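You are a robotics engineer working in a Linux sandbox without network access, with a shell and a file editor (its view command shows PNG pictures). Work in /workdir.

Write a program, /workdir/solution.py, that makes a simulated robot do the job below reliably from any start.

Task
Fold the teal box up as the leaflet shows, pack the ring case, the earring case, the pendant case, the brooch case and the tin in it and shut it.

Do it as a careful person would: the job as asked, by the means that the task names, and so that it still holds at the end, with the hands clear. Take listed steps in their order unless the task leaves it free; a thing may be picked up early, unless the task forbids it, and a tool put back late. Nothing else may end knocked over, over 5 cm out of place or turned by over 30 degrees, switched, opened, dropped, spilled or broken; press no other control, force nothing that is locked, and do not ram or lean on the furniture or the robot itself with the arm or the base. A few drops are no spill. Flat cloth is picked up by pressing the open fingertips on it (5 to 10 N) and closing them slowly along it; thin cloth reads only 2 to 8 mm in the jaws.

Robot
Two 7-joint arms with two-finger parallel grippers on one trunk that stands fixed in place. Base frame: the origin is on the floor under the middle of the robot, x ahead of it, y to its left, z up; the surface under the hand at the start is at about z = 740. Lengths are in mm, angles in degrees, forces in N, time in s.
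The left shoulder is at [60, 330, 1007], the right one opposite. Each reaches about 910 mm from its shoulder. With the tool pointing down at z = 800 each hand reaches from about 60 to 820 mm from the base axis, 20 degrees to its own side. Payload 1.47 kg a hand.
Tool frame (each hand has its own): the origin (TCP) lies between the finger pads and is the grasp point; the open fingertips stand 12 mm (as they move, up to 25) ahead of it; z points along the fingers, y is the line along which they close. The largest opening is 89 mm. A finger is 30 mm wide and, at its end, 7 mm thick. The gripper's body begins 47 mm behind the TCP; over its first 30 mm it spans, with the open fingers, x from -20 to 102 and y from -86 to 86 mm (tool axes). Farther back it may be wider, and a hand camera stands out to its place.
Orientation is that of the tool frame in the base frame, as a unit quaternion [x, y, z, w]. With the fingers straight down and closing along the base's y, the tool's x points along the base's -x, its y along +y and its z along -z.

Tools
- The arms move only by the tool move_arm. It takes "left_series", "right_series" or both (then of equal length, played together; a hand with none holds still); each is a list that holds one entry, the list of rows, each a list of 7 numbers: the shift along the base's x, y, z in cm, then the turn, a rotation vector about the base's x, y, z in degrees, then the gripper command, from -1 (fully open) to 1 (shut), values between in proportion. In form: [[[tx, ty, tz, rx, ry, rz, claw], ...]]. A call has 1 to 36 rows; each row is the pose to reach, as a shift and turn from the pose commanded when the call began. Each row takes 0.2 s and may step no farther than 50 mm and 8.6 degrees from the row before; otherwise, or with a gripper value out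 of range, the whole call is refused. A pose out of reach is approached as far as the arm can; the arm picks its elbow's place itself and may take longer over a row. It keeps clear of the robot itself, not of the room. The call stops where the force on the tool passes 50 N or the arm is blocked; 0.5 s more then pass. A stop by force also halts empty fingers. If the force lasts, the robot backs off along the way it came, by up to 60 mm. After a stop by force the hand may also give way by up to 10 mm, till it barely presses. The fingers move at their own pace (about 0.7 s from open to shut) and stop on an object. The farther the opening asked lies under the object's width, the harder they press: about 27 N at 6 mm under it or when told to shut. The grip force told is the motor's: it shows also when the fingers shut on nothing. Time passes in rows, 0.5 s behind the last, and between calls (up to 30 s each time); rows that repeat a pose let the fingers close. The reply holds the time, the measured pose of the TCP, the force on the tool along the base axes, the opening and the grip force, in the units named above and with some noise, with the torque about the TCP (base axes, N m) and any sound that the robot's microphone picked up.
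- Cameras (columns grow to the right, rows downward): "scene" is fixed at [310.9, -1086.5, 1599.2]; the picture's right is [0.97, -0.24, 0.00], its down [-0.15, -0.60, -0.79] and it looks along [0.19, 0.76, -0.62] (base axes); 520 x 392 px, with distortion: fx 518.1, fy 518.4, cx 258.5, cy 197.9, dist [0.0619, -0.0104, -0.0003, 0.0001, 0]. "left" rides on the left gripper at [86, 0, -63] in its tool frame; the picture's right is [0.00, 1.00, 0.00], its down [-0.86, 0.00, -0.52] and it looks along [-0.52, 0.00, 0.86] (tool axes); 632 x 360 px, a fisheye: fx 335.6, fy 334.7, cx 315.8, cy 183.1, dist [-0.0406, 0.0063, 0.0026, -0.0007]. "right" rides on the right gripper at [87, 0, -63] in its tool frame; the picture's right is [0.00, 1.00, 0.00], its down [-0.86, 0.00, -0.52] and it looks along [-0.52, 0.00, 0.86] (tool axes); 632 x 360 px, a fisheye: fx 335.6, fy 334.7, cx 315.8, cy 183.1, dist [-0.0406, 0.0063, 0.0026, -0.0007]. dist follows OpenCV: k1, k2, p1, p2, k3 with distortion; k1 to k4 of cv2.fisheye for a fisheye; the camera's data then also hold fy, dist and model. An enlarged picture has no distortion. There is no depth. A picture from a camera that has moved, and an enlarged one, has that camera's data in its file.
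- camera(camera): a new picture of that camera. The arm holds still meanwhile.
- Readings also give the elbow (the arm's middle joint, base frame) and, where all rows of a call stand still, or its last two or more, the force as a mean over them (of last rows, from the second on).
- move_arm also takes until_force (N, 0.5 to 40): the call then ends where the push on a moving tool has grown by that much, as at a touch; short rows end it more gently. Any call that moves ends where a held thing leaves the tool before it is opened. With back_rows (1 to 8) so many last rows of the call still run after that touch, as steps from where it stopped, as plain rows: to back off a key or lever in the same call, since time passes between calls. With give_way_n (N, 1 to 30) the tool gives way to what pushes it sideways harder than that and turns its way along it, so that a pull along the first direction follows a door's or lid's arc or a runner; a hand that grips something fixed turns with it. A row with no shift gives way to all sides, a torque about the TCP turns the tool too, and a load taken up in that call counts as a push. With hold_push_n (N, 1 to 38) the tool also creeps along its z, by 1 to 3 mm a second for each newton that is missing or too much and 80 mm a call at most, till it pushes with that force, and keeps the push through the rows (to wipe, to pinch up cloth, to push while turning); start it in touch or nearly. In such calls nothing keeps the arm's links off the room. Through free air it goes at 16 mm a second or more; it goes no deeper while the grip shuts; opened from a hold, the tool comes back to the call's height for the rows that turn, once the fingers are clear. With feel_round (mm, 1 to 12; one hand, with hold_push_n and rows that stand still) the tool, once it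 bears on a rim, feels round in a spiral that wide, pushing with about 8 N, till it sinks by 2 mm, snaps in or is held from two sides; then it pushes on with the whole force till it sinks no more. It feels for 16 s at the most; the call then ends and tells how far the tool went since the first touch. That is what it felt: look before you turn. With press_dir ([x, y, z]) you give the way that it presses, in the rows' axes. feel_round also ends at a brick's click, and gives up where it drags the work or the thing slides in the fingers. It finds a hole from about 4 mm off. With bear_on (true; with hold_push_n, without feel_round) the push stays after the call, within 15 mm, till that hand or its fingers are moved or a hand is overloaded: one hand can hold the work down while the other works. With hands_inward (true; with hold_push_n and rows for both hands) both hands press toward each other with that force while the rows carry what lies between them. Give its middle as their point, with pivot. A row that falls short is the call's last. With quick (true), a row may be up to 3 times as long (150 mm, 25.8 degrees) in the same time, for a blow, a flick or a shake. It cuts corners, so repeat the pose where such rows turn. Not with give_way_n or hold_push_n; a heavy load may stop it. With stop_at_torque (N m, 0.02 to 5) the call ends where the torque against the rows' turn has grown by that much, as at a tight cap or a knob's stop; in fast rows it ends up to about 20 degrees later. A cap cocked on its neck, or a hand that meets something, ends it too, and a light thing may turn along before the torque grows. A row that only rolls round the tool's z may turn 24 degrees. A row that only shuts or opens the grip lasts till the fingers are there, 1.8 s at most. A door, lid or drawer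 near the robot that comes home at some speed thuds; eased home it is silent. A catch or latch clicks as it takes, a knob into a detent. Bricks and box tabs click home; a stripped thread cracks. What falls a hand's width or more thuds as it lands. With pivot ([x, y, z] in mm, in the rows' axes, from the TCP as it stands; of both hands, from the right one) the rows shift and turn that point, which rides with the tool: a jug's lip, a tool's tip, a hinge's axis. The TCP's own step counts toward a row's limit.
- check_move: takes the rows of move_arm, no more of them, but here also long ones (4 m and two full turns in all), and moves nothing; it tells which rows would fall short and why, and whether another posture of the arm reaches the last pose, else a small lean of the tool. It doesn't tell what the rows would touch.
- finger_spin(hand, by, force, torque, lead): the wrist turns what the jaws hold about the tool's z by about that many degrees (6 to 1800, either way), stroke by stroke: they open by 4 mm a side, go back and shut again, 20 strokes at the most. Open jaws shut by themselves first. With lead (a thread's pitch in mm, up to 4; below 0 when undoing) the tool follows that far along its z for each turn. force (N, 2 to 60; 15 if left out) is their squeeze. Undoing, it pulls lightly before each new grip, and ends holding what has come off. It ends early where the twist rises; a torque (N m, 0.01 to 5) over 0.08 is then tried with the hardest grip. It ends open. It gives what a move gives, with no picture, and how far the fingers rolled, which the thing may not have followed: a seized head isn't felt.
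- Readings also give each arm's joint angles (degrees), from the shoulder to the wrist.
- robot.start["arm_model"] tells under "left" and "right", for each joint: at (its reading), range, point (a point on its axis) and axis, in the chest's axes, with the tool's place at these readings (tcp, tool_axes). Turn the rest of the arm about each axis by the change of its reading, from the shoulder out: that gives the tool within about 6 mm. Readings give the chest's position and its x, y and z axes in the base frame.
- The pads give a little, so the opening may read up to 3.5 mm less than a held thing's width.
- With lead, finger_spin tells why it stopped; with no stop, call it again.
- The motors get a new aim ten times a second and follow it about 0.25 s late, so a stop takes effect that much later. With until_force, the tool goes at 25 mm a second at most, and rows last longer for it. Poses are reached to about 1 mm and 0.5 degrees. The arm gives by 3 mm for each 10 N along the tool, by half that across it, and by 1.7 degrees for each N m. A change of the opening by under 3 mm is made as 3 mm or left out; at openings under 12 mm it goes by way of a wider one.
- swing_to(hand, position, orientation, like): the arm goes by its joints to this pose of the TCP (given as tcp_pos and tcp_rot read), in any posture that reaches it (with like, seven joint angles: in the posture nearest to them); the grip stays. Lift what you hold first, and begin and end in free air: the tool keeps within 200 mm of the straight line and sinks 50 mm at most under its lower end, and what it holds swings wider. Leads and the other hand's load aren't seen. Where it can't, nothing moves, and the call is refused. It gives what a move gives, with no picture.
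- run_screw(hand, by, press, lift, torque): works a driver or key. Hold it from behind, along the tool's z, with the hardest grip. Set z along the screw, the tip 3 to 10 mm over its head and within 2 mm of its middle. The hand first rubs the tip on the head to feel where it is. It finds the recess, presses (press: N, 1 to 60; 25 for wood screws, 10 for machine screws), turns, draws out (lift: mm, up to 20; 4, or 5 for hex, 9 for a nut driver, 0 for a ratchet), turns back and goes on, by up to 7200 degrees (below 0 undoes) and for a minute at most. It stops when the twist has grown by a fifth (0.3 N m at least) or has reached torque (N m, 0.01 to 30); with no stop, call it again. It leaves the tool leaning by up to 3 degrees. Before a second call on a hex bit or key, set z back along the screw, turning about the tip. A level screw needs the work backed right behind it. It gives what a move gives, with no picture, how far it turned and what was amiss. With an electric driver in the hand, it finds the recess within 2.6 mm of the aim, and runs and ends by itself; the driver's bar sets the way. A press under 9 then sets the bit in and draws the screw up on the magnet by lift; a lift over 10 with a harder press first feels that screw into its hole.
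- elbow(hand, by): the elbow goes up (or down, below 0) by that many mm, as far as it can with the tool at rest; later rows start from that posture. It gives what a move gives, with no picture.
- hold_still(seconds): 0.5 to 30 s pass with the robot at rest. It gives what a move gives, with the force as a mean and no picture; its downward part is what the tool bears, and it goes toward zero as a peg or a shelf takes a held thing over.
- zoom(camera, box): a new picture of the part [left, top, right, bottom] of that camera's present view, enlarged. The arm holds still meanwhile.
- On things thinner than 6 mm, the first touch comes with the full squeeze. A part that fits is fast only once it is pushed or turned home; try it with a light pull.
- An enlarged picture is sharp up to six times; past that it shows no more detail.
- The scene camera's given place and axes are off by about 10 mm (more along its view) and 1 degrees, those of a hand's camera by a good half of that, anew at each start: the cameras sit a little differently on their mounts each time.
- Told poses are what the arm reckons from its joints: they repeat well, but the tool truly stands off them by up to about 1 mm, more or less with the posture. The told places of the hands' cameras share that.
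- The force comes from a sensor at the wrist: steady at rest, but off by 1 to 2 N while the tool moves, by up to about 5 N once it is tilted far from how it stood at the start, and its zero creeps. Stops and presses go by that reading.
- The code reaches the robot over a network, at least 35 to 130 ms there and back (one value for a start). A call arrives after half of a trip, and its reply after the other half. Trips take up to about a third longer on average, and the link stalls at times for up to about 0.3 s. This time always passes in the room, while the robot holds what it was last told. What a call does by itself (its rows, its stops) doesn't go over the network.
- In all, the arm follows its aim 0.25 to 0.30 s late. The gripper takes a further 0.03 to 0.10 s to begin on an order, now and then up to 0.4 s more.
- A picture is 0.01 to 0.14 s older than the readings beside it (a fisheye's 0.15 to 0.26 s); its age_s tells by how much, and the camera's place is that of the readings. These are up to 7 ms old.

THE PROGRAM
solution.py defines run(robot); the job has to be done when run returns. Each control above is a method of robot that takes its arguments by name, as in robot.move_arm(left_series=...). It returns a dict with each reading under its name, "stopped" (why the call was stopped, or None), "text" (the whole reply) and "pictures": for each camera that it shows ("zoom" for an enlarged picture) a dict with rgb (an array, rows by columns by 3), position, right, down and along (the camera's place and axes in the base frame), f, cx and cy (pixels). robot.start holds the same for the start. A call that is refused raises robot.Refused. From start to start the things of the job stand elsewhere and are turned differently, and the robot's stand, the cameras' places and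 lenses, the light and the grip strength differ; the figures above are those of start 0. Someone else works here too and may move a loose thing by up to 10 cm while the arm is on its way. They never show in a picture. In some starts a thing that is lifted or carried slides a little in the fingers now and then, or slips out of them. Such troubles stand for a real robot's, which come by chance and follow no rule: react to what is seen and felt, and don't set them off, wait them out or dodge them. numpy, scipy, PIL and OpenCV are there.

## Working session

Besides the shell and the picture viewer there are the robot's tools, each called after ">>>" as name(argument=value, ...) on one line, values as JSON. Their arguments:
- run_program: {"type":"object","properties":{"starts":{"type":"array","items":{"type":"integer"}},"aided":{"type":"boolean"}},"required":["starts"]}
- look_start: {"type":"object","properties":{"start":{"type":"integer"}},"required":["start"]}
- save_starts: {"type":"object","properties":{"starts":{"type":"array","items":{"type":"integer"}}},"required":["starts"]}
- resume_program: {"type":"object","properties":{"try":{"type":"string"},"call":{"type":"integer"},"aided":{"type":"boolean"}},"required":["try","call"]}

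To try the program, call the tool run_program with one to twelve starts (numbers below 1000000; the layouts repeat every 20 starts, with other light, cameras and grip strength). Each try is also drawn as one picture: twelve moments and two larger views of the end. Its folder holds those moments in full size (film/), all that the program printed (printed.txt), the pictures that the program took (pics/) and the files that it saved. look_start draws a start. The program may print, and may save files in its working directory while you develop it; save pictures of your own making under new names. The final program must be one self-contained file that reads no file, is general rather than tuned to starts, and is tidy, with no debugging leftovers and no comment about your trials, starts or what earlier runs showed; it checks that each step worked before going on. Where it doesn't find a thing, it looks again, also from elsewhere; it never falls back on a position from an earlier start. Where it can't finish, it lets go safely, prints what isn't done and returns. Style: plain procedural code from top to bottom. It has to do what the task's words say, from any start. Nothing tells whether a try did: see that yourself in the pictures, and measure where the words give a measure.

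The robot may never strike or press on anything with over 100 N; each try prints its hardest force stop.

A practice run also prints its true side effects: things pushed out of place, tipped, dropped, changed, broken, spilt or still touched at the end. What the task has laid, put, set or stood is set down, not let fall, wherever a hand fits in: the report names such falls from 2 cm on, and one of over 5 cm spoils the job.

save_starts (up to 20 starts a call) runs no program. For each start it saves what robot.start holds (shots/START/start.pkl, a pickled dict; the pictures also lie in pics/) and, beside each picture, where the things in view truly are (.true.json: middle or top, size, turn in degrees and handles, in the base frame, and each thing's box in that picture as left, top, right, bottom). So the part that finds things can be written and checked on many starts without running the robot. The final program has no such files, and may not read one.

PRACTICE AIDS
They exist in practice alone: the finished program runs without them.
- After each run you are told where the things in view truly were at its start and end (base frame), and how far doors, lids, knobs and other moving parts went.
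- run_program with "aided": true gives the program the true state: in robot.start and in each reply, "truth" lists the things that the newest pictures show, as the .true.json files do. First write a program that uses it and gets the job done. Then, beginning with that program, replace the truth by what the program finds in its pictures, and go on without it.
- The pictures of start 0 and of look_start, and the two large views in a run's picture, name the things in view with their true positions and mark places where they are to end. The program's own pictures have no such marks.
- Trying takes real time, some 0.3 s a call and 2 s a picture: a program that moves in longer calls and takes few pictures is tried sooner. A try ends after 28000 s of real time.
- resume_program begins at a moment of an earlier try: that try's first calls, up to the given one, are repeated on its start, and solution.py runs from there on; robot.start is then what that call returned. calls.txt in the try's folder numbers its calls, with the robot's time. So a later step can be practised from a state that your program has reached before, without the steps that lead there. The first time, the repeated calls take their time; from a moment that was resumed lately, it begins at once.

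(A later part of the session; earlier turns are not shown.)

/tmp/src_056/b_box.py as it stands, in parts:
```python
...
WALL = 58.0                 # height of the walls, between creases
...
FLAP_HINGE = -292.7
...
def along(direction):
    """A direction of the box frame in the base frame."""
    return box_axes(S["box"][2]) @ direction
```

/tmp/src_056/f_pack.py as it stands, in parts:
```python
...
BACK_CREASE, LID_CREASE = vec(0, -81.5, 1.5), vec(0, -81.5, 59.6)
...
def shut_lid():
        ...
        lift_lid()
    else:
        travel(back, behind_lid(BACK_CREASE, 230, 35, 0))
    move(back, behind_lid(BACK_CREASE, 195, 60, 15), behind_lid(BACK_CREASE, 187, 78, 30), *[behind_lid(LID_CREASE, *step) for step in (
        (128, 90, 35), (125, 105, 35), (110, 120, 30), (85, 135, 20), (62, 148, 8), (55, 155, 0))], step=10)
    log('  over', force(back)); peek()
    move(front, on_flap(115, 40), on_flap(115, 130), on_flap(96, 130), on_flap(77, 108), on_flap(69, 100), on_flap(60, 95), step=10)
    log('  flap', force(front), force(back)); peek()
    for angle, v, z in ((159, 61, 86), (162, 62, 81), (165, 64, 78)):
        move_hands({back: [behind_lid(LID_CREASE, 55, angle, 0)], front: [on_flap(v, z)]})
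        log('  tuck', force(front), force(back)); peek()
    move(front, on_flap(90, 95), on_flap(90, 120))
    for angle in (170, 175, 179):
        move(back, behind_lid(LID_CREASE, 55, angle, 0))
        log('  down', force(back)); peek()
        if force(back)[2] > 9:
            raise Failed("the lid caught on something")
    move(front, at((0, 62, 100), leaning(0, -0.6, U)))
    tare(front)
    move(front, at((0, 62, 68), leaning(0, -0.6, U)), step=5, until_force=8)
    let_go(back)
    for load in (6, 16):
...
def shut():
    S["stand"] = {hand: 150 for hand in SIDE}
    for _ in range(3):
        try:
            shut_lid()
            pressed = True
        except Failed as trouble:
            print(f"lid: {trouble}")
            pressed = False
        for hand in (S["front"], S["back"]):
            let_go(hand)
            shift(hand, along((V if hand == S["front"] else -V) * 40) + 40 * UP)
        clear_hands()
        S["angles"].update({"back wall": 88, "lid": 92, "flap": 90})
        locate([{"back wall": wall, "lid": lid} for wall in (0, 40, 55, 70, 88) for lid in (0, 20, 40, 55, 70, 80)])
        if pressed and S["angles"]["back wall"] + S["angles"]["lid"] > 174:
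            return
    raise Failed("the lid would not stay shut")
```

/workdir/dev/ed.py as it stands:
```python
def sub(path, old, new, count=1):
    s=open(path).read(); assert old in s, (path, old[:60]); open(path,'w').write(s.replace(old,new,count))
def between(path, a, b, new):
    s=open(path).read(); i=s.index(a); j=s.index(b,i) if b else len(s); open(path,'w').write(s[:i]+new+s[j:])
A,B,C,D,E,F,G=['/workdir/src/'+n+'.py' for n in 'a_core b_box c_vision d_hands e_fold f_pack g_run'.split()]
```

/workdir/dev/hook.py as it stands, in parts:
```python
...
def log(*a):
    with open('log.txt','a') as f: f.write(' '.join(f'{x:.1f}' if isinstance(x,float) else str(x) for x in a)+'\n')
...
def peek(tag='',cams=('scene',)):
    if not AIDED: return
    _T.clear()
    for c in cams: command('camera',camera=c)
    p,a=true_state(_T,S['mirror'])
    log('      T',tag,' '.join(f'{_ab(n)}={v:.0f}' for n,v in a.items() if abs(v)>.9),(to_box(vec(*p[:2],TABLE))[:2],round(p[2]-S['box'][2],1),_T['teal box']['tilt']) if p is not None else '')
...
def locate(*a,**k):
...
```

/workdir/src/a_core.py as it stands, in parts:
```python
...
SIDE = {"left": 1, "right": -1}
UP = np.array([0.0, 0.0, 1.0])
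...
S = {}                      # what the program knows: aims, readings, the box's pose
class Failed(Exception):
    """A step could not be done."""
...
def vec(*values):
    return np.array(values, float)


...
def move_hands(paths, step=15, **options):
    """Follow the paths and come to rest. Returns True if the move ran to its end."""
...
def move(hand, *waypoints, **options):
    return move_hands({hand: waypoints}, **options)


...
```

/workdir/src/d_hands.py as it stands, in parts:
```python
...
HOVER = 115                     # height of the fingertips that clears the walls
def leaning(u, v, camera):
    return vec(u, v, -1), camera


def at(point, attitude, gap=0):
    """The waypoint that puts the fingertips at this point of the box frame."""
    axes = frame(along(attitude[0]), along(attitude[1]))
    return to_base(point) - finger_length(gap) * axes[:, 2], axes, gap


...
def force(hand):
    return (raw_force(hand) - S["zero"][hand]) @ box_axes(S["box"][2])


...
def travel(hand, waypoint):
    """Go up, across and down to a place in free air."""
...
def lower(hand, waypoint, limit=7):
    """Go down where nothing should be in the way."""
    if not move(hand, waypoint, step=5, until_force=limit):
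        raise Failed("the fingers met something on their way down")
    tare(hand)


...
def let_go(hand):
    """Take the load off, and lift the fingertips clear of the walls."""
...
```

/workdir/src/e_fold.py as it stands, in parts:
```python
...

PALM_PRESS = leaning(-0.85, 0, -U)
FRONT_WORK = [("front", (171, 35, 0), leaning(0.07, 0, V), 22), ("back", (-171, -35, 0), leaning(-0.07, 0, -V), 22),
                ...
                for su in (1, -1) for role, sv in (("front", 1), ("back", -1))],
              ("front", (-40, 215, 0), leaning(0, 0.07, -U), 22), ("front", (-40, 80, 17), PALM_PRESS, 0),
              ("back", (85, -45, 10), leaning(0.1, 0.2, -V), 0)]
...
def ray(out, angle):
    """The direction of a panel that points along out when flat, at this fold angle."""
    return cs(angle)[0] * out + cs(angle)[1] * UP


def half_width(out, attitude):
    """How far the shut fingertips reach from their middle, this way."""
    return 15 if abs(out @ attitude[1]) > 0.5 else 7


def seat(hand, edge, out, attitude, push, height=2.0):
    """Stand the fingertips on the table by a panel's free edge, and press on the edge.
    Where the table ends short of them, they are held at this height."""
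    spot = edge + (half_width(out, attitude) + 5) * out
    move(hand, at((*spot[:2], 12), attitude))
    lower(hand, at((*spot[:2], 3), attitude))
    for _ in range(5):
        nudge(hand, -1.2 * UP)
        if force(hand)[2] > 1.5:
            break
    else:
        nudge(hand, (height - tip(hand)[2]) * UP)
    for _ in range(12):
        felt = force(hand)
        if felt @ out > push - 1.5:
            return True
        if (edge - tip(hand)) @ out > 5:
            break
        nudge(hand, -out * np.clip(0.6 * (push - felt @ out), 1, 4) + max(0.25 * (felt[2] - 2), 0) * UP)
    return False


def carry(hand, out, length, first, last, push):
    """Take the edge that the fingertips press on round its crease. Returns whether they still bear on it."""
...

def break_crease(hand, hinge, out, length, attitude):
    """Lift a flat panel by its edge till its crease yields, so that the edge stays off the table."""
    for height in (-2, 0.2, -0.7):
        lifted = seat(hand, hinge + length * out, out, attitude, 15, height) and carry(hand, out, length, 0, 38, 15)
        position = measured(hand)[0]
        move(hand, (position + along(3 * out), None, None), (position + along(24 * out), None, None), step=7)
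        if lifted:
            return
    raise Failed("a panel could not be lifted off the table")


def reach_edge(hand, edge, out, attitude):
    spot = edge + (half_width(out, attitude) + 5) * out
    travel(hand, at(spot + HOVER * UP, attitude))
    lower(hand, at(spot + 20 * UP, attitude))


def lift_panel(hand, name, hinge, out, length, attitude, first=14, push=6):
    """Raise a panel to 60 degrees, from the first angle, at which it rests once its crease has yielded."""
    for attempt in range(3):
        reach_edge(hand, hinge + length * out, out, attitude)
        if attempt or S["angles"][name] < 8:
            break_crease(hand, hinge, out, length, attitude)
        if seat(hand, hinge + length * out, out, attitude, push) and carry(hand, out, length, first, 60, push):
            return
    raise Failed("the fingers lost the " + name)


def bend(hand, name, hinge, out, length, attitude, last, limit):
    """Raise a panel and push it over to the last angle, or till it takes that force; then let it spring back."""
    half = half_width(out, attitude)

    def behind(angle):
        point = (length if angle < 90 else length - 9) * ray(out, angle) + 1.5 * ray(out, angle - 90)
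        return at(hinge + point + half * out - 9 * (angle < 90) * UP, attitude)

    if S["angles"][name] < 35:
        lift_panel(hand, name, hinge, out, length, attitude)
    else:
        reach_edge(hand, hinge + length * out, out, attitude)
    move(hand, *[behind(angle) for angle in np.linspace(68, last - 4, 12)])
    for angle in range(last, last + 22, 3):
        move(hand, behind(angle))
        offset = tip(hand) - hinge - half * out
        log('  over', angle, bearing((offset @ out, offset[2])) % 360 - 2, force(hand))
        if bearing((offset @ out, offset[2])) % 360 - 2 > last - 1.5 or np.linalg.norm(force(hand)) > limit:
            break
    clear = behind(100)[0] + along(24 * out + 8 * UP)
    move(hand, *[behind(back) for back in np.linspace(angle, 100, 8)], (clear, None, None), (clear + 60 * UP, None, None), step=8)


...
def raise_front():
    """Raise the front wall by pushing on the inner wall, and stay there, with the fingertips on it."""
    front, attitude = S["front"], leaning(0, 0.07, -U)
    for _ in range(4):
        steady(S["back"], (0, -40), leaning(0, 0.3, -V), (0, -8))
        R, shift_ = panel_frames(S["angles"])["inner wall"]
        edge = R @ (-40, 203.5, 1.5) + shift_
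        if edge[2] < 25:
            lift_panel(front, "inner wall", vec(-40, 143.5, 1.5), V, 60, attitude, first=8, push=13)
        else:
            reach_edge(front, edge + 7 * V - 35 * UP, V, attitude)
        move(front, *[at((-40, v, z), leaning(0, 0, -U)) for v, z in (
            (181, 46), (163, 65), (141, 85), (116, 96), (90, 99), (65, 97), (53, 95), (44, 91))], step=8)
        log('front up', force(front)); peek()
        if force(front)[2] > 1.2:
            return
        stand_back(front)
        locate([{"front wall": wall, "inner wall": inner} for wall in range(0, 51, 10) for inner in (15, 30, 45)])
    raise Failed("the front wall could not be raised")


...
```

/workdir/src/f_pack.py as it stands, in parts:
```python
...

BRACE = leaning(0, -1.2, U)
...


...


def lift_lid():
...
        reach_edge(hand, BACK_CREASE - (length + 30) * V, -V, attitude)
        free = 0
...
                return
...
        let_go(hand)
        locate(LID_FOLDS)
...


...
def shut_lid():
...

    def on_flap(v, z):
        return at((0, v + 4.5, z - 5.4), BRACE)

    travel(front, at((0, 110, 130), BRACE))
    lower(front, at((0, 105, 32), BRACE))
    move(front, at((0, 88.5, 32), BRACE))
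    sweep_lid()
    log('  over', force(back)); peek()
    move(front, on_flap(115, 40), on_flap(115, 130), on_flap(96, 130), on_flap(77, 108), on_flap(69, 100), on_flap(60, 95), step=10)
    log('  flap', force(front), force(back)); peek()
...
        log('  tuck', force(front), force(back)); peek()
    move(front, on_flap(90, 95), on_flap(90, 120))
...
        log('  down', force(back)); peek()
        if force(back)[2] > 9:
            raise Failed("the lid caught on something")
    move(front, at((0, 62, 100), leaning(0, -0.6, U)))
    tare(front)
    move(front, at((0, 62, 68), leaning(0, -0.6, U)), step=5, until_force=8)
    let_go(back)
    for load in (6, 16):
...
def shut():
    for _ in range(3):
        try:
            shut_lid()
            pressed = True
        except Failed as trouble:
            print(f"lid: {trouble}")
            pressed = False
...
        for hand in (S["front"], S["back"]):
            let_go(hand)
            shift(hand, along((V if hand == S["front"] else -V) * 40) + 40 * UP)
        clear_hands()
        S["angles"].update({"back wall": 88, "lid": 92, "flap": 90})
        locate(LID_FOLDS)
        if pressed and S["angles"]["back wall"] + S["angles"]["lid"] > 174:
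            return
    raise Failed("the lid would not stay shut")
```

```bash
cd /workdir && python3 - <<'P'
exec(open('/workdir/dev/ed.py').read())
sub(E,"(181, 47), (164, 68), (142, 88), (117, 99), (90, 102), (65, 99), (53, 96), (44, 91))","(181, 46), (163, 65), (141, 85), (116, 96), (90, 99), (65, 97), (53, 95), (44, 91))")
between(F,"BRACE = leaning(0, -1.2, U)","    log('  over'",'''BRACE = leaning(0, -1.2, U)
BACK_CREASE = vec(0, -81.5, 1.5)
LID_FOLDS = [{"back wall": wall, "lid": lid} for wall in (0, 15, 30, 50, 70, 88) for lid in (0, 20, 40, 55, 70, 80)]


def behind_lid(wall, lid, radius, away=0):
    """The back hand's fingertips at the lid's outer face, this far from its crease, with these folds."""
    angle, lean = wall + lid, np.clip(155 - wall - lid, 0, 35)
    point = BACK_CREASE + WALL * ray(-V, wall) + radius * ray(-V, angle) + (1.5 + away) * ray(-V, angle - 90)
    return at(point + 15 * ray(-V, -lean), leaning(0, np.tan(np.radians(lean)), -V))


def lift_lid():
    """Lift the lid and the back wall as one, by the corner where the flap stands up, till the fingertips get
    behind it. While they are caught on the corner they keep to its arc, since a push would buckle the lid."""
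    hand, attitude = S["back"], leaning(0, -0.07, -V)
    for first in (0, 4, 4):
        length = BACK_CREASE[1] - FLAP_HINGE + 1.5
        reach_edge(hand, BACK_CREASE - (length + 30) * V, -V, attitude)
        free = 0
        if seat(hand, BACK_CREASE - length * V, -V, attitude, 6.5):
            centre = S["aim"][hand][0] - along(length * ray(-V, first))
            for angle in (10, 20, 31, 42, 50, 57, 63, 68, 72):
                move(hand, (centre + along(length * ray(-V, angle)), None, None), step=20)
                push = force(hand) @ ray(-V, angle)
                log('  lift', angle, length, push, -force(hand) @ ray(-V, angle + 90)); peek()
                length += np.clip(0.6 * (push - 3), -0.5 if angle < 40 else -2.5, 2)
                free = free + 1 if push < 1.5 else 0
            if free >= 4:
                return
            move(hand, *[(centre + along((length + out) * ray(-V, angle)), None, None) for out, angle in (
                (25, 70), (60, 55), (75, 35))], step=20)
        let_go(hand)
        locate(LID_FOLDS)
    raise Failed("the fingers did not get behind the lid")


def sweep_lid():
    """Stand the back wall up, and then bring the lid over till its flap hangs above the front wall."""
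    back, wall, lid = S["back"], S["angles"]["back wall"], S["angles"]["lid"]
    if wall + lid < 40:
        lift_lid()
        path = [(78, 0, 129), (90, 0, 128), (90, 15, 125), (90, 30, 110), (90, 45, 85), (90, 58, 62)]
    else:       # the lid is creased already, so push close to the back wall
        travel(back, behind_lid(wall, lid, 90, 70))
        path = [(wall, lid, 45, 15), *[(angle, min(lid, 58), 45) for angle in np.linspace(wall, 90, 4)]]
    if not move(back, *[behind_lid(*step) for step in (*path, (90, 65, 55))], step=10, until_force=12):
        raise Failed("the lid caught on something")


def shut_lid():
    """Sweep the lid over, tuck its flap in behind the front wall, and press it home."""
    front, back = S["front"], S["back"]

    def on_flap(v, z):
        return at((0, v + 4.5, z - 5.4), BRACE)

    travel(front, at((0, 110, 130), BRACE))
    lower(front, at((0, 105, 32), BRACE))
    move(front, at((0, 88.5, 32), BRACE))
    sweep_lid()
''')
sub(F,"""    for angle, v, z in ((159, 61, 86), (162, 62, 81), (165, 64, 78)):
        move_hands({back: [behind_lid(LID_CREASE, 55, angle, 0)], front: [on_flap(v, z)]})""","""    for lid, v, z in ((69, 61, 86), (72, 62, 81), (75, 64, 78)):
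        move_hands({back: [behind_lid(90, lid, 55)], front: [on_flap(v, z)]})""")
sub(F,"""    for angle in (170, 175, 179):
        move(back, behind_lid(LID_CREASE, 55, angle, 0))""","""    for lid in (80, 85, 89):
        move(back, behind_lid(90, lid, 55))""")
sub(F,"""    S["stand"] = {hand: 150 for hand in SIDE}
    for _ in range(3):""","""    for _ in range(3):""")
sub(F,"""        for hand in (S["front"], S["back"]):
            let_go(hand)""","""        S["stand"] = {S["front"]: 150, S["back"]: 150 if pressed else 370}
        for hand in (S["front"], S["back"]):
            let_go(hand)""")
P
sed -n '/^def shut_lid/,$p' src/f_pack.py | tail -22
dev/B 058_start31 779 'shut()' 058_start38 258 'move(front, *[at((-40, v, z), leaning(0, 0, -U)) for v, z in ((181, 46),)], step=8); log(tip(front),force(front)); peek("",("scene",back))
for v,z in ((163, 65), (141, 85), (116, 96), (90, 99), (65, 97), (53, 95), (44, 91)):
    move(front,at((-40,v,z),leaning(0,0,-U)),step=8); log(v,z,tip(front),force(front)); peek("",("scene",back))
roll_front(); lock_front()'
```

```text
    if not 56 < tip(front)[2] < 67:
        raise Failed("the lid did not come down on the walls")


def shut():
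    for _ in range(3):
        try:
            shut_lid()
            pressed = True
        except Failed as trouble:
            print(f"lid: {trouble}")
            pressed = False
        S["stand"] = {S["front"]: 150, S["back"]: 150 if pressed else 370}
        for hand in (S["front"], S["back"]):
            let_go(hand)
            shift(hand, along((V if hand == S["front"] else -V) * 40) + 40 * UP)
        clear_hands()
        S["angles"].update({"back wall": 88, "lid": 92, "flap": 90})
        locate(LID_FOLDS)
        if pressed and S["angles"]["back wall"] + S["angles"]["lid"] > 174:
            return
    raise Failed("the lid would not stay shut")
```

>>> resume_program(try="058_start31", call=779, aided=true)

```text
start 31: the program ran to its end; ended at 1381 s after 70 calls; force stops 0; side effects: none; picture: runs/061_start31/film.png
truly, at the start (base frame, mm): teal box middle [443.0, 121.0, 741.0], turned -172.0 degrees; ring case middle [557.0, 416.0, 756.0], turned -99.0 degrees; teal box inside top [443.0, 120.0, 743.0], turned -172.0 degrees; earring case middle [427.0, 449.0, 753.0], turned -153.0 degrees; pendant case middle [635.0, 248.0, 753.0], turned 90.0 degrees; brooch case middle [564.0, -309.0, 754.0], turned 91.0 degrees; tin middle [325.0, -228.0, 752.0], turned 158.0 degrees; teal box lid middle [472.0, -93.0, 741.0], turned to 0.0 degrees (shut 90.0, open 0.0); teal box back wall middle [458.0, 12.0, 741.0], turned to -0.0 degrees (shut 90.0, open 0.0); teal box right lid wing middle [354.0, -112.0, 741.0], turned to 0.0 degrees (shut 90.0, open 0.0); teal box lid flap middle [486.0, -193.0, 741.0], turned to 0.0 degrees (shut 90.0, open 0.0); teal box left lid wing middle [591.0, -80.0, 741.0], turned to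 0.0 degrees (shut 90.0, open 0.0); teal box right back ear middle [328.0, -3.0, 741.0], turned to 0.0 degrees (shut 90.0, open 0.0); teal box inner wall middle [419.0, 295.0, 741.0], turned to -0.0 degrees (shut 90.0, open 0.0); teal box left back ear middle [587.0, 32.0, 741.0], turned to 0.0 degrees (shut 90.0, open 0.0); teal box wall top middle [424.0, 263.0, 741.0], turned to -0.0 degrees (shut 90.0, open 0.0)
truly, at the end (base frame, mm): teal box wall top middle [477.0, 164.0, 800.0], turned to 87.5 degrees (shut 90.0, open 0.0); teal box front wall middle [477.0, 167.0, 771.0], turned to 89.5 degrees (shut 90.0, open 0.0); teal box back wall middle [475.0, 3.0, 771.0], turned to 87.9 degrees (shut 90.0, open 0.0); teal box inner wall middle [477.0, 160.0, 771.0], turned to 91.8 degrees (shut 90.0, open 0.0); teal box lid flap middle [477.0, 156.0, 773.0], turned to 86.9 degrees (shut 90.0, open 0.0); teal box right back ear middle [403.0, 8.0, 771.0], turned to 89.6 degrees (shut 90.0, open 0.0); teal box lid middle [476.0, 78.0, 798.0], turned to 92.9 degrees (shut 90.0, open 0.0); teal box right lid wing middle [381.0, 82.0, 776.0], turned to 94.2 degrees (shut 90.0, open 0.0); teal box left side middle [578.0, 85.0, 771.0], turned to 89.4 degrees (shut 90.0, open 0.0); teal box right side middle [374.0, 86.0, 771.0], turned to 89.4 degrees (shut 90.0, open 0.0); leaflet middle [800.0, 106.0, 873.0], turned -98.0 degrees; filigree ring middle [400.0, -475.0, 745.0], turned -3.0 degrees
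truly, parts that move: teal box lid turns from 90 (shut) to 0 (open) degrees: 0 at the start, -1 to 92.9 on the way, 92.9 at the end; teal box back wall turns from 90 (shut) to 0 (open) degrees: -0 at the start, -0 to 90.6 on the way, 87.9 at the end; teal box right lid wing turns from 90 (shut) to 0 (open) degrees: 0 at the start, 0 to 94.8 on the way, 94.2 at the end; teal box lid flap turns from 90 (shut) to 0 (open) degrees: 0 at the start, 0 to 104.9 on the way, 86.9 at the end; teal box left lid wing turns from 90 (shut) to 0 (open) degrees: 0 at the start, 0 to 94.8 on the way, 94.2 at the end; teal box right back ear turns from 90 (shut) to 0 (open) degrees: 0 at the start, 0 to 97.6 on the way, 89.6 at the end; teal box inner wall turns from 90 (shut) to 0 (open) degrees: -0 at the start, -0 to 91.8 on the way, 91.8 at the end; teal box left back ear turns from 90 (shut) to 0 (open) degrees: 0 at the start, 0 to 97.7 on the way, 89.6 at the end
```

>>> resume_program(try="058_start38", call=258, aided=true)

```text
start 38: the program ran to its end; ended at 555 s after 128 calls; force stops 0; side effects: order box is still touched; order box roll is still touched; order box inner is still touched; picture: runs/062_start38/film.png
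truly, at the start (base frame, mm): teal box middle [563.0, -13.0, 741.0], turned 159.0 degrees; ring case middle [548.0, 330.0, 756.0], turned 9.0 degrees; teal box inside top [563.0, -15.0, 743.0], turned 159.0 degrees; earring case middle [770.0, 236.0, 753.0], turned -135.0 degrees; pendant case middle [702.0, 402.0, 753.0], turned -87.0 degrees; brooch case middle [864.0, -341.0, 754.0], turned 76.0 degrees; tin middle [715.0, -340.0, 752.0], turned -104.0 degrees; teal box left lid wing middle [596.0, -261.0, 741.0], turned to 0.0 degrees (shut 90.0, open 0.0); teal box lid middle [486.0, -215.0, 741.0], turned to -0.0 degrees (shut 90.0, open 0.0); teal box left back ear middle [647.0, -161.0, 741.0], turned to 0.0 degrees (shut 90.0, open 0.0); teal box lid flap middle [450.0, -309.0, 741.0], turned to 0.0 degrees (shut 90.0, open 0.0); teal box back wall middle [524.0, -117.0, 741.0], turned to -0.0 degrees (shut 90.0, open 0.0); teal box right lid wing middle [373.0, -176.0, 741.0], turned to 0.0 degrees (shut 90.0, open 0.0); teal box right front ear middle [480.0, 134.0, 741.0], turned to -0.0 degrees (shut 90.0, open 0.0); teal box left side middle [685.0, -60.0, 741.0], turned to 0.0 degrees (shut 90.0, open 0.0); teal box right side middle [442.0, 34.0, 741.0], turned to 0.0 degrees (shut 90.0, open 0.0)
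truly, at the end (base frame, mm): teal box middle [527.0, 37.0, 741.0], turned 165.0 degrees; ring case middle [548.0, 330.0, 756.0], turned 9.0 degrees; earring case middle [770.0, 236.0, 753.0], turned -135.0 degrees; pendant case middle [702.0, 402.0, 753.0], turned -87.0 degrees; brooch case middle [864.0, -341.0, 754.0], turned 76.0 degrees; tin middle [715.0, -340.0, 752.0], turned -104.0 degrees; teal box wall top middle [565.0, 175.0, 742.0], turned to -2.4 degrees (shut 90.0, open 0.0); teal box inner wall middle [573.0, 206.0, 742.0], turned to 3.2 degrees (shut 90.0, open 0.0); teal box front wall middle [556.0, 144.0, 742.0], turned to 0.2 degrees (shut 90.0, open 0.0); teal box back wall middle [498.0, -70.0, 741.0], turned to 0.0 degrees (shut 90.0, open 0.0); teal box left back ear middle [578.0, -64.0, 773.0], turned to 77.9 degrees (shut 90.0, open 0.0); teal box right back ear middle [428.0, -24.0, 776.0], turned to 76.9 degrees (shut 90.0, open 0.0); teal box right front ear middle [472.0, 139.0, 776.0], turned to 79.0 degrees (shut 90.0, open 0.0); teal box left side middle [627.0, 10.0, 771.0], turned to 85.1 degrees (shut 90.0, open 0.0); teal box right side middle [423.0, 65.0, 770.0], turned to 77.7 degrees (shut 90.0, open 0.0); teal box left front ear middle [622.0, 98.0, 773.0], turned to 77.9 degrees (shut 90.0, open 0.0)
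truly, parts that move: teal box left lid wing turns from 90 (shut) to 0 (open) degrees: 0 at the start, 0 to 0 on the way, 0 at the end; teal box lid turns from 90 (shut) to 0 (open) degrees: -0 at the start, -0 to -0 on the way, -0 at the end; teal box left back ear turns from 90 (shut) to 0 (open) degrees: 0 at the start, 0 to 78 on the way, 77.9 at the end; teal box lid flap turns from 90 (shut) to 0 (open) degrees: 0 at the start, 0 to 0 on the way, 0 at the end; teal box back wall turns from 90 (shut) to 0 (open) degrees: -0 at the start, -0 to -0 on the way, 0 at the end; teal box right lid wing turns from 90 (shut) to 0 (open) degrees: 0 at the start, 0 to 0 on the way, 0 at the end; teal box right front ear turns from 90 (shut) to 0 (open) degrees: -0 at the start, -0 to 104.8 on the way, 79 at the end; teal box left side turns from 90 (shut) to 0 (open) degrees: 0 at the start, 0 to 85.1 on the way, 85.1 at the end
```

```bash
cd /workdir; ls -dlt --time-style=full-iso runs/* | head -3; dev/S 061 'MARK shut' 'MARK end' 130 | head -50; dev/L 062 130 | sed 's/array//;s/np.float64//;s/  */ /g' | head -80
```

```text
drwxr-xr-x 4 agent agent 4096 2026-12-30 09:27:21.774161612 +0000 runs/062_start38
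drwxr-xr-x 4 agent agent 4096 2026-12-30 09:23:44.518152449 +0000 runs/061_start31
drwxr-xr-x 4 agent agent 4096 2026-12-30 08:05:15.737953840 +0000 runs/060_start31
MARK shut call 779 t 1284.4 [-6, -6, 1, 133, 0, 53, 63] [8, -7, -2, 134, 0, 53, 75]
 lift 10 212.7 3.4 -0.0
 T fw=90 wt=88 iw=92 l=-1 f=86 fs=89 fww=95 nfe=91 nww=95 (([0.3, 5.3]), (0.6), 0)
 lift 20 212.9 3.4 -0.0
 T fw=90 wt=88 iw=92 f=76 fs=89 fww=95 nfe=91 nww=95 (([0.5, 5.5]), (0.3), 0)
 lift 31 213.2 3.1 0.1
 T fw=90 wt=88 iw=92 l=2 f=67 fs=89 fww=95 nww=95 (([0.6, 5.1]), (0.5), 0)
 lift 42 213.3 0.5 0.1
 T fw=90 wt=88 iw=92 l=4 f=66 fs=89 fww=95 nww=95 (([0.5, 2.9]), (0.7), 0)
 lift 50 211.7 -0.1 0.2
 T fw=90 wt=88 iw=92 l=4 f=66 fs=89 fww=95 ns=89 nww=95 (([0.6, 2.8]), (0.8), 0)
 lift 57 209.9 0.3 -0.2
 T fw=90 wt=88 iw=92 l=5 f=66 fs=89 fww=95 ns=89 nww=95 (([0.6, 2.6]), (0.8), 0)
 lift 63 208.3 0.1 0.2
 T fw=90 wt=88 iw=92 l=6 f=66 fs=89 fww=95 ns=89 nww=95 (([0.6, 2.6]), (0.8), 0)
 lift 68 206.6 -0.2 -0.0
 T fw=90 wt=88 iw=92 l=7 f=66 fs=89 fww=95 ns=89 nww=95 (([0.6, 2.6]), (0.8), 0)
 lift 72 204.7 0.0 -0.2
 T fw=90 wt=88 iw=92 l=7 f=66 fs=89 fww=95 ns=89 nww=95 (([0.6, 2.6]), (0.8), 0)
 over [-0.3 0.7 2.7]
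 T fw=90 wt=88 iw=92 bw=91 l=61 f=65 fbe=98 nbe=98 nww=95 (([0.3, 2. ]), (0.1), 0)
 flap [0.3 2.1 0.5] [-0.2 -0.5 1. ]
 T fw=90 wt=88 iw=92 bw=86 l=68 f=105 fbe=98 nbe=98 nww=95 (([0.3, 2. ]), (0.1), 0)
 tuck [0. 1.8 0.1] [-0.6 -0.7 2.5]
 T fw=90 wt=88 iw=92 bw=86 l=72 f=105 fbe=93 nbe=93 nww=95 (([0.3, 1.4]), (0.1), 0)
 tuck [-0.4 1.8 -0.6] [-0.9 -0.9 3.1]
 T fw=90 wt=88 iw=92 bw=86 l=74 f=105 fbe=93 nbe=93 nww=95 (([0.3, 1.4]), (0.1), 0)
 tuck [-0.6 2. -1.6] [-1.3 -1.2 4.7]
 T fw=90 wt=88 iw=92 bw=87 l=74 f=103 fbe=93 nbe=93 nww=95 (([0.3, 1.4]), (0.1), 0)
 down [-0.5 0.8 3. ]
 T fw=90 wt=88 iw=92 bw=87 l=80 f=94 fbe=92 fww=95 nbe=92 nww=95 (([0.3, 1.4]), (0.1), 0)
 down [-0.1 1.4 2.6]
 T fw=90 wt=88 iw=92 bw=87 l=85 f=93 fbe=90 fww=95 nbe=90 nww=95 (([0.3, 1.4]), (0.1), 0)
 down [0.2 1.9 1.6]
 T fw=90 wt=88 iw=92 bw=88 l=90 f=89 fbe=89 fww=94 nbe=89 nww=94 (([0.3, 1.4]), (0.1), 0)
 pressed [-0.3 62. 61.3] [-2.4 0. 13.2]
 T fw=90 wt=88 iw=92 bw=88 l=93 f=87 fww=94 nbe=90 nww=94 (([0.3, 1.4]), (0.1), 0)
 LOC 849 [476.9 87. -0.2] err [0.7 1.4 0.2] fw=90/90 wt=88/90 iw=92/90 bw=88/85 l=93/91 f=87/90 fs=89/90 fbe=90/97 fww=94/95 ns=89
MARK end call 849 t 1380.9 [9, -4, 4, 131, 0, 53, 80] [38, 7, -6, 118, 1, 55, 101]
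=== 062_start38
[-40.3 186.8 48.2] [-1.9 7.9 4.9]
 T wt=14 iw=39 fs=85 ffe=78 fbe=78 ns=86 nfe=79 nbe=77 (([-1.8, 0.1]), (0.3), 0)
163 65 [-40.2 163.1 64.7] [0.1 0. 0.1]
 T iw=19 fs=85 ffe=78 fbe=78 ns=86 nfe=79 nbe=77 (([-1.6, 0.2]), (0.4), 0)
141 85 [-40.3 140.5 85.5] [0.1 0.2 0.1]
 T iw=19 fs=85 ffe=78 fbe=78 ns=86 nfe=79 nbe=77 (([-1.6, 0.4]), (0.6), 0)
116 96 [-40.3 116.3 96.1] [-0.1 0.2 -0.1]
 T iw=19 fs=85 ffe=78 fbe=78 ns=86 nfe=79 nbe=77 (([-1.7, 0.6]), (0.4), 0)
90 99 [-40.4 89.7 98.7] [0.2 0.4 0.2]
 T iw=19 fs=85 ffe=78 fbe=78 ns=86 nfe=79 nbe=77 (([-1.7, 0.6]), (0.4), 0)
65 97 [-40.6 64.7 96.7] [ 0.3 -0.2 0. ]
 T iw=19 fs=85 ffe=78 fbe=78 ns=86 nfe=79 nbe=77 (([-1.7, 0.7]), (0.4), 0)
53 95 [-40.5 52.8 95.2] [ 0.2 0.3 -0. ]
 T iw=19 fs=85 ffe=78 fbe=78 ns=86 nfe=79 nbe=77 (([-1.7, 0.7]), (0.4), 0)
44 91 [-40.5 43.7 90.9] [ 0.1 0.3 -0.2]
 T iw=19 fs=85 ffe=78 fbe=78 ns=86 nfe=79 nbe=77 (([-1.7, 0.7]), (0.4), 0)
roll 40 80 [-40.3 69. 80.1] 58.0 [ 0.4 -0.3 -0. ]
 T iw=19 fs=85 ffe=78 fbe=78 ns=86 nfe=79 nbe=77 (([-1.8, 0.9]), (0.4), 0)
roll 39 68 [-39.9 68.2 67.5] 58.0 [ 0.4 -0.2 -0. ]
 T iw=19 fs=85 ffe=78 fbe=78 ns=86 nfe=79 nbe=77 (([-2. , 0.9]), (0.3), 0)
roll 40 57 [-40.3 69.1 56.9] 58.0 [0.3 0. 0.2]
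 T iw=19 fs=85 ffe=78 fbe=78 ns=86 nfe=79 nbe=77 (([-2. , 0.9]), (0.3), 0)
roll 43 49 [-40.4 69.3 48.4] 51.8 [ 0.5 -0.1 -0.4]
 T iw=19 fs=85 ffe=78 fbe=78 ns=86 nfe=79 nbe=77 (([-2. , 0.9]), (0.3), 0)
roll 46 41 [-40. 67.6 41. ] 43.6 [ 0.3 0.1 -0.1]
 T iw=19 fs=85 ffe=78 fbe=78 ns=86 nfe=81 nbe=77 (([-2. , 0.9]), (0.3), 0)
roll 51 34 [-40.5 69. 33.5] 36.4 [ 0.1 -0. 0.1]
 T iw=19 fs=85 ffe=78 fbe=78 ns=85 nfe=83 nbe=77 (([-2. , 1.1]), (0.3), 0)
roll 57 28 [-39.8 71.7 28. ] 28.8 [ 0.4 0.2 -0. ]
 T iw=19 fs=85 ffe=78 fbe=78 ns=85 nfe=84 nbe=77 (([-2. , 1.1]), (0.3), 0)
roll 64 22 [-40.4 74.4 21.1] 20.9 [0.4 0.1 0. ]
 T iw=19 fs=85 ffe=78 fbe=78 ns=85 nfe=85 nbe=77 (([-2. , 1.1]), (0.3), 0)
roll 70 15 [-40.4 77.7 14.7] 14.8 [ 0.5 0.1 -0. ]
 T iw=19 fs=85 ffe=78 fbe=78 ns=85 nfe=85 nbe=77 (([-2. , 1.1]), (0.3), 0)
roll 73 8 [-40. 79.4 7.8] 11.5 [0.5 0.2 0.1]
 T iw=19 fs=85 ffe=78 fbe=78 ns=85 nfe=85 nbe=77 (([-2. , 1.1]), (0.3), 0)
sink [-40.3 79.3 6.2] 11.5 [0.2 0.1 0.2]
sink [-39.8 78.6 4.6] 11.5 [0.2 0.1 0.2]
MARK lock_front call 304 t 460.8 [69, 33, -46, 120, 36, 41, 165] [39, 28, -5, 119, 35, 22, 108]
press [-39.3 139. 13.4] 14.4 [-1.3 -1.4 2.5]
 T iw=16 fs=85 ffe=78 fbe=78 ns=82 nfe=71 nbe=77 (([-2. , 1.1]), (0.3), 0)
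press [-39.6 143. 12.2] 15.8 [-0.7 -7.8 16.6]
 T iw=14 fs=85 ffe=78 fbe=78 ns=82 nfe=71 nbe=77 (([-1.8, 1.1]), (0.4), 0)
press [-39.5 143.1 12. ] 16.6 [-1. -8.6 26.4]
 T iw=14 fs=85 ffe=78 fbe=78 ns=82 nfe=71 nbe=77 (([-1.8, 1.1]), (0.4), 0)
press [-39.6 143.3 11.9] 16.9 [-1.5 -9.1 36. ]
 T iw=14 fs=85 ffe=78 fbe=78 ns=82 nfe=71 nbe=77 (([-1.8, 1.1]), (0.4), 0)
 call 333 t 494.1 stopped in row 6 (left hand): the held thing left the tool; []
press [-40.2 143.7 13.3] 14.8 [-0.4 -1.4 2.8]
 T iw=13 fs=85 ffe=78 fbe=78 ns=78 nfe=78 nbe=77 (([-1.8, 0.9]), (0.4), 0)
press [-40.2 148.6 12.1] 16.6 [-0.1 -9.2 16.4]
 T iw=11 fs=85 ffe=78 fbe=78 ns=78 nfe=78 nbe=77 (([-1.8, 1.1]), (0.4), 0)
press [-40.2 148.8 11.8] 16.9 [ -2. -10.4 26.7]
 T iw=11 fs=85 ffe=78 fbe=78 ns=78 nfe=78 nbe=77 (([-1.8, 1.1]), (0.4), 0)
press [-40.2 148.8 11.6] 17.3 [ -0.3 -10.8 36.9]
 T iw=11 fs=85 ffe=78 fbe=78 ns=78 nfe=78 nbe=77 (([-1.8, 1.1]), (0.4), 0)
 call 360 t 525.6 stopped in row 7 (left hand): the held thing left the tool; []
press [-40.9 151.3 13.5] 14.8 [-0.7 -1.9 2.3]
 T iw=9 fs=85 ffe=78 fbe=78 ns=78 nfe=79 nbe=77 (([-1.8, 0.9]), (0.4), 0)
press [-40.2 156.8 11.7] 17.3 [ -0.9 -12.1 17.4]
 T wt=-2 iw=7 fs=85 ffe=78 fbe=78 ns=78 nfe=79 nbe=77 (([-1.6, 1. ]), (0.3), 0)
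press [-40.2 157.3 11.6] 17.6 [ -1.1 -14. 26.8]
 T wt=-2 iw=4 fs=85 ffe=78 fbe=78 ns=78 nfe=79 nbe=77 (([-1.6, 1. ]), (0.3), 0)
press [-40.3 157.6 11.3] 17.6 [ -1. -14.4 36.1]
 T wt=-2 iw=3 fs=85 ffe=78 fbe=78 ns=78 nfe=79 nbe=77 (([-1.6, 1.2]), (0.3), 0)
Traceback (most recent call last):
 File "solution.py", line 1652, in run
 S.update(_pk.loads(blob)); body()
 ~~~~^^
 File "solution.py", line 1667, in resumed
 roll_front(); lock_front()
 ~~~~~~~~~~^^
 File "solution.py", line 1631, in g
 mark(f.__name__+' '+' '.join(x for x in a if isinstance(x,str))); return f(*a,**k)
 ~^^^^^^^^
 File "solution.py", line 1009, in lock_front
 raise Failed("the inner wall's tabs did not click into the floor")
<run_path>.Failed: the inner wall's tabs did not click into the floor
```

```bash
cd /workdir && python3 - <<'P'
exec(open('/workdir/dev/ed.py').read())
sub(E,'''def break_crease(hand, hinge, out, length, attitude):
    """Lift a flat panel by its edge till its crease yields, so that the edge stays off the table."""''','''def break_crease(hand, hinge, out, length, attitude, last=38):
    """Lift a flat panel by its edge till its crease yields, so that the edge stays off the table."""''')
sub(E,"carry(hand, out, length, 0, 38, 15)","carry(hand, out, length, 0, last, 15)")
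sub(E,'''attitude, first=14, push=6):
    """Raise a panel to 60 degrees, from the first angle, at which it rests once its crease has yielded."""''','''attitude, broken=38, rest=14, push=6):
    """Raise a panel to 60 degrees, from the angle at which it rests once its crease has been broken."""''')
sub(E,"            break_crease(hand, hinge, out, length, attitude)\n        if seat(hand, hinge + length * out, out, attitude, push) and carry(hand, out, length, first, 60, push):",
"            break_crease(hand, hinge, out, length, attitude, broken)\n        if seat(hand, hinge + length * out, out, attitude, push) and carry(hand, out, length, rest, 60, push):")
sub(E,"""            lift_panel(front, "inner wall", vec(-40, 143.5, 1.5), V, 60, attitude, first=8, push=13)""",
"""            lift_panel(front, "inner wall", vec(-40, 143.5, 1.5), V, 60, attitude, broken=64, rest=20, push=11)""")
sub(E,"(181, 46), (163, 65), (141, 85), (116, 96), (90, 99), (65, 97), (53, 95), (44, 91))","(181, 44), (162, 63), (141, 80), (116, 90), (90, 95), (65, 95), (53, 94), (44, 91))")
sub(E,"""    spot = edge + (half_width(out, attitude) + 5) * out
    travel(hand, at(spot + HOVER * UP, attitude))""","""    spot = edge + (half_width(out, attitude) + 12) * out
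    travel(hand, at(spot + HOVER * UP, attitude))""") if 0 else None
P
dev/B 058_start38 258 'A=leaning(0,0.07,-U)
p=measured(front)[0]; move(front,(p+along(3*V),None,None),(p+along(24*V),None,None),step=7); peek("",("scene",back))
log(seat(front,vec(-40,203.5,1.5),V,A,11),tip(front),force(front)); peek("",("scene",back))
carry(front,V,60,20,60,11); peek("",("scene",back))
for v,z in ((181, 44), (162, 63), (141, 80), (116, 90), (90, 95), (65, 95), (53, 94), (44, 91)):
    move(front,at((-40,v,z),leaning(0,0,-U)),step=8); log(v,z,tip(front),force(front)); peek("",("scene",back))'
```

```text
(no output)
```

>>> resume_program(try="058_start38", call=258, aided=true)

```text
start 38: the program ran to its end; ended at 459 s after 41 calls; force stops 0; side effects: order box is still touched; order box inner is still touched; picture: runs/063_start38/film.png
truly, at the start (base frame, mm): teal box middle [563.0, -13.0, 741.0], turned 159.0 degrees; ring case middle [548.0, 330.0, 756.0], turned 9.0 degrees; teal box inside top [563.0, -15.0, 743.0], turned 159.0 degrees; earring case middle [770.0, 236.0, 753.0], turned -135.0 degrees; pendant case middle [702.0, 402.0, 753.0], turned -87.0 degrees; brooch case middle [864.0, -341.0, 754.0], turned 76.0 degrees; tin middle [715.0, -340.0, 752.0], turned -104.0 degrees; teal box left lid wing middle [596.0, -261.0, 741.0], turned to 0.0 degrees (shut 90.0, open 0.0); teal box lid middle [486.0, -215.0, 741.0], turned to -0.0 degrees (shut 90.0, open 0.0); teal box left back ear middle [647.0, -161.0, 741.0], turned to 0.0 degrees (shut 90.0, open 0.0); teal box lid flap middle [450.0, -309.0, 741.0], turned to 0.0 degrees (shut 90.0, open 0.0); teal box back wall middle [524.0, -117.0, 741.0], turned to -0.0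 degrees (shut 90.0, open 0.0); teal box right lid wing middle [373.0, -176.0, 741.0], turned to 0.0 degrees (shut 90.0, open 0.0); teal box right front ear middle [480.0, 134.0, 741.0], turned to -0.0 degrees (shut 90.0, open 0.0); teal box left side middle [685.0, -60.0, 741.0], turned to 0.0 degrees (shut 90.0, open 0.0); teal box right side middle [442.0, 34.0, 741.0], turned to 0.0 degrees (shut 90.0, open 0.0)
truly, at the end (base frame, mm): teal box middle [526.0, 35.0, 741.0], turned 165.0 degrees; ring case middle [548.0, 330.0, 756.0], turned 9.0 degrees; earring case middle [770.0, 236.0, 753.0], turned -135.0 degrees; pendant case middle [702.0, 402.0, 753.0], turned -87.0 degrees; brooch case middle [864.0, -341.0, 754.0], turned 76.0 degrees; tin middle [715.0, -340.0, 752.0], turned -104.0 degrees; teal box inner wall middle [542.0, 95.0, 819.0], turned to 55.2 degrees (shut 90.0, open 0.0); teal box back wall middle [498.0, -72.0, 742.0], turned to 0.0 degrees (shut 90.0, open 0.0); teal box wall top middle [549.0, 120.0, 803.0], turned to 13.2 degrees (shut 90.0, open 0.0); teal box left back ear middle [580.0, -67.0, 775.0], turned to 77.9 degrees (shut 90.0, open 0.0); teal box right back ear middle [429.0, -27.0, 775.0], turned to 76.9 degrees (shut 90.0, open 0.0); teal box right front ear middle [472.0, 131.0, 775.0], turned to 88.2 degrees (shut 90.0, open 0.0); teal box front wall middle [548.0, 117.0, 771.0], turned to 83.7 degrees (shut 90.0, open 0.0); teal box left side middle [629.0, 8.0, 770.0], turned to 79.7 degrees (shut 90.0, open 0.0); teal box right side middle [424.0, 62.0, 770.0], turned to 80.7 degrees (shut 90.0, open 0.0); teal box left front ear middle [622.0, 92.0, 775.0], turned to 88.1 degrees (shut 90.0, open 0.0)
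truly, parts that move: teal box left lid wing turns from 90 (shut) to 0 (open) degrees: 0 at the start, 0 to 0 on the way, 0 at the end; teal box lid turns from 90 (shut) to 0 (open) degrees: -0 at the start, -0 to -0 on the way, -0 at the end; teal box left back ear turns from 90 (shut) to 0 (open) degrees: 0 at the start, 0 to 78 on the way, 77.9 at the end; teal box lid flap turns from 90 (shut) to 0 (open) degrees: 0 at the start, 0 to 0 on the way, 0 at the end; teal box back wall turns from 90 (shut) to 0 (open) degrees: -0 at the start, -0 to -0 on the way, 0 at the end; teal box right lid wing turns from 90 (shut) to 0 (open) degrees: 0 at the start, 0 to 0 on the way, 0 at the end; teal box right front ear turns from 90 (shut) to 0 (open) degrees: -0 at the start, -0 to 88.2 on the way, 88.2 at the end; teal box left side turns from 90 (shut) to 0 (open) degrees: 0 at the start, 0 to 85.1 on the way, 79.7 at the end
```

```bash
cd /workdir; dev/L 063 130 | sed 's/array//;s/np.float64//;s/  */ /g' | head -40
```

```text
=== 063_start38
 T wt=2 iw=13 fs=85 ffe=78 fbe=78 ns=86 nfe=79 nbe=77 (([-1.6, 0.2]), (0.4), 0)
True [-40.1 214.8 0.4] [ 0.5 10.4 2.7]
 T wt=-2 iw=6 fs=85 ffe=78 fbe=78 ns=86 nfe=79 nbe=77 (([-1.9, 0.5]), (0.3), 0)
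 carry 60 20.1 10.8 [-40.7 196.2 34.6]
 T wt=8 iw=32 fs=85 ffe=78 fbe=78 ns=86 nfe=79 nbe=77 (([-2.3, -0.9]), (0.6), 0)
181 44 [-40.3 185.2 45.2] [-1.4 5.8 2.3]
 T wt=15 iw=39 fs=85 ffe=78 fbe=78 ns=86 nfe=79 nbe=77 (([-2.2, -1.3]), (0.4), 0)
162 63 [-40.4 164.3 63.4] [0. 3.2 1. ]
 T fw=8 wt=16 iw=53 fs=85 ffe=78 fbe=78 ns=86 nfe=79 nbe=77 (([-2.2, -1.3]), (0.4), 0)
141 80 [-40.5 141.8 80.2] [-0.5 2.3 -0.4]
 T fw=22 wt=16 iw=57 fs=85 ffe=78 fbe=78 ns=86 nfe=79 nbe=77 (([-2.3, -0.9]), (0.6), 0)
116 90 [-40.3 116.3 90.7] [-0.7 2.4 0.2]
 T fw=36 wt=16 iw=61 fs=84 ffe=78 fbe=78 ns=85 nfe=79 nbe=77 (([-2.3, -0.9]), (0.6), 0)
90 95 [-40.4 89.5 95.4] [-0.3 1.4 0.9]
 T fw=52 wt=16 iw=61 fs=81 ffe=81 fbe=78 ns=82 nfe=82 nbe=77 (([-2.3, -0.9]), (0.6), 0)
65 95 [-40.4 64.7 94.9] [0.1 1.4 0.9]
 T fw=68 wt=15 iw=60 fs=80 ffe=84 fbe=78 ns=81 nfe=85 nbe=77 (([-2.3, -0.9]), (0.6), 0)
53 94 [-40.4 52.8 94.6] [-1.1 0.8 1.1]
 T fw=77 wt=14 iw=56 fs=80 ffe=87 fbe=78 ns=81 nfe=87 nbe=77 (([-2.3, -0.9]), (0.6), 0)
44 91 [-40. 43.5 92. ] [-0.4 0.7 0.9]
 T fw=84 wt=13 iw=55 fs=80 ffe=88 fbe=78 ns=81 nfe=88 nbe=77 (([-2.3, -0.9]), (0.6), 0)
MARK end call 299 t 459.1 [80, 24, -55, 117, 25, 51, 175] [39, 28, -5, 119, 35, 23, 109]
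```

```bash
cd /workdir && python3 - <<'P'
exec(open('/workdir/dev/ed.py').read())
sub(E,"""    spot = edge + (half_width(out, attitude) + 5) * out
    move(hand, at((*spot[:2], 12), attitude))""","""    spot = edge + 20 * out
    move(hand, at((*spot[:2], 12), attitude))""")
sub(E,"""    spot = edge + (half_width(out, attitude) + 5) * out
    travel(""","""    spot = edge + 20 * out
    travel(""")
between(E,"def half_width(","def seat(","")
sub(E,"    half = half_width(out, attitude)\n\n","\n")
s=open(E).read().replace("half * out","FINGER * out"); open(E,'w').write(s)
sub(E,"PALM_PRESS =","FINGER = 15                 # how far the shut fingers reach from their middle\nPALM_PRESS =")
s=open(E).read().replace("edge + 20 * out","edge + (FINGER + 5) * out"); open(E,'w').write(s)
sub(E,"broken=64, rest=20, push=11","broken=64, rest=17, push=11")
sub(E,"reach_edge(front, edge + 7 * V - 35 * UP, V, attitude)","reach_edge(front, edge - 38 * UP, V, attitude)")
sub(E,'("front", (-40, 215, 0)','("front", (-40, 220, 0)')
sub(E,"(position + along(24 * out), None, None), step=7)","(position + along(24 * out), None, None), step=7)")
P
grep -n "half" src/e_fold.py
dev/B 058_start38 258 'A=leaning(0,0.07,-U)
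p=measured(front)[0]; move(front,(p+along(3*V),None,None),(p+along(24*V),None,None),step=7); peek("",("scene",back))
log(seat(front,vec(-40,203.5,1.5),V,A,11),tip(front),force(front)); peek("",("scene",back))
carry(front,V,60,17,60,11); peek("",("scene",back))
for v,z in ((181, 46), (163, 66), (142, 84), (117, 95), (90, 99), (65, 98), (53, 95), (44, 91)):
    move(front,at((-40,v,z),leaning(0,0,-U)),step=8); log(v,z,tip(front),force(front)); peek("",("scene",back))'
```

```text
(no output)
```

>>> resume_program(try="058_start38", call=258, aided=true)

```text
start 38: the program ran to its end; ended at 459 s after 41 calls; force stops 0; side effects: order box is still touched; order box inner is still touched; picture: runs/064_start38/film.png
truly, at the start (base frame, mm): teal box middle [563.0, -13.0, 741.0], turned 159.0 degrees; ring case middle [548.0, 330.0, 756.0], turned 9.0 degrees; teal box inside top [563.0, -15.0, 743.0], turned 159.0 degrees; earring case middle [770.0, 236.0, 753.0], turned -135.0 degrees; pendant case middle [702.0, 402.0, 753.0], turned -87.0 degrees; brooch case middle [864.0, -341.0, 754.0], turned 76.0 degrees; tin middle [715.0, -340.0, 752.0], turned -104.0 degrees; teal box left lid wing middle [596.0, -261.0, 741.0], turned to 0.0 degrees (shut 90.0, open 0.0); teal box lid middle [486.0, -215.0, 741.0], turned to -0.0 degrees (shut 90.0, open 0.0); teal box left back ear middle [647.0, -161.0, 741.0], turned to 0.0 degrees (shut 90.0, open 0.0); teal box lid flap middle [450.0, -309.0, 741.0], turned to 0.0 degrees (shut 90.0, open 0.0); teal box back wall middle [524.0, -117.0, 741.0], turned to -0.0 degrees (shut 90.0, open 0.0); teal box right lid wing middle [373.0, -176.0, 741.0], turned to 0.0 degrees (shut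 90.0, open 0.0); teal box right front ear middle [480.0, 134.0, 741.0], turned to -0.0 degrees (shut 90.0, open 0.0); teal box left side middle [685.0, -60.0, 741.0], turned to 0.0 degrees (shut 90.0, open 0.0); teal box right side middle [442.0, 34.0, 741.0], turned to 0.0 degrees (shut 90.0, open 0.0)
truly, at the end (base frame, mm): teal box middle [527.0, 36.0, 741.0], turned 165.0 degrees; ring case middle [548.0, 330.0, 756.0], turned 9.0 degrees; earring case middle [770.0, 236.0, 753.0], turned -135.0 degrees; pendant case middle [702.0, 402.0, 753.0], turned -87.0 degrees; brooch case middle [864.0, -341.0, 754.0], turned 76.0 degrees; tin middle [715.0, -340.0, 752.0], turned -104.0 degrees; teal box inner wall middle [541.0, 89.0, 821.0], turned to 43.0 degrees (shut 90.0, open 0.0); teal box back wall middle [498.0, -71.0, 742.0], turned to 0.0 degrees (shut 90.0, open 0.0); teal box wall top middle [547.0, 113.0, 803.0], turned to 13.1 degrees (shut 90.0, open 0.0); teal box left back ear middle [580.0, -65.0, 775.0], turned to 78.0 degrees (shut 90.0, open 0.0); teal box right back ear middle [429.0, -25.0, 775.0], turned to 76.9 degrees (shut 90.0, open 0.0); teal box right front ear middle [471.0, 128.0, 775.0], turned to 98.0 degrees (shut 90.0, open 0.0); teal box front wall middle [548.0, 115.0, 771.0], turned to 91.5 degrees (shut 90.0, open 0.0); teal box left side middle [630.0, 9.0, 770.0], turned to 79.7 degrees (shut 90.0, open 0.0); teal box right side middle [424.0, 64.0, 770.0], turned to 80.5 degrees (shut 90.0, open 0.0); teal box left front ear middle [621.0, 88.0, 775.0], turned to 97.2 degrees (shut 90.0, open 0.0)
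truly, parts that move: teal box left lid wing turns from 90 (shut) to 0 (open) degrees: 0 at the start, 0 to 0 on the way, 0 at the end; teal box lid turns from 90 (shut) to 0 (open) degrees: -0 at the start, -0 to -0 on the way, -0 at the end; teal box left back ear turns from 90 (shut) to 0 (open) degrees: 0 at the start, 0 to 78 on the way, 78 at the end; teal box lid flap turns from 90 (shut) to 0 (open) degrees: 0 at the start, 0 to 0 on the way, 0 at the end; teal box back wall turns from 90 (shut) to 0 (open) degrees: -0 at the start, -0 to -0 on the way, 0 at the end; teal box right lid wing turns from 90 (shut) to 0 (open) degrees: 0 at the start, 0 to 0 on the way, 0 at the end; teal box right front ear turns from 90 (shut) to 0 (open) degrees: -0 at the start, -0 to 98 on the way, 98 at the end; teal box left side turns from 90 (shut) to 0 (open) degrees: 0 at the start, 0 to 85.1 on the way, 79.7 at the end
```

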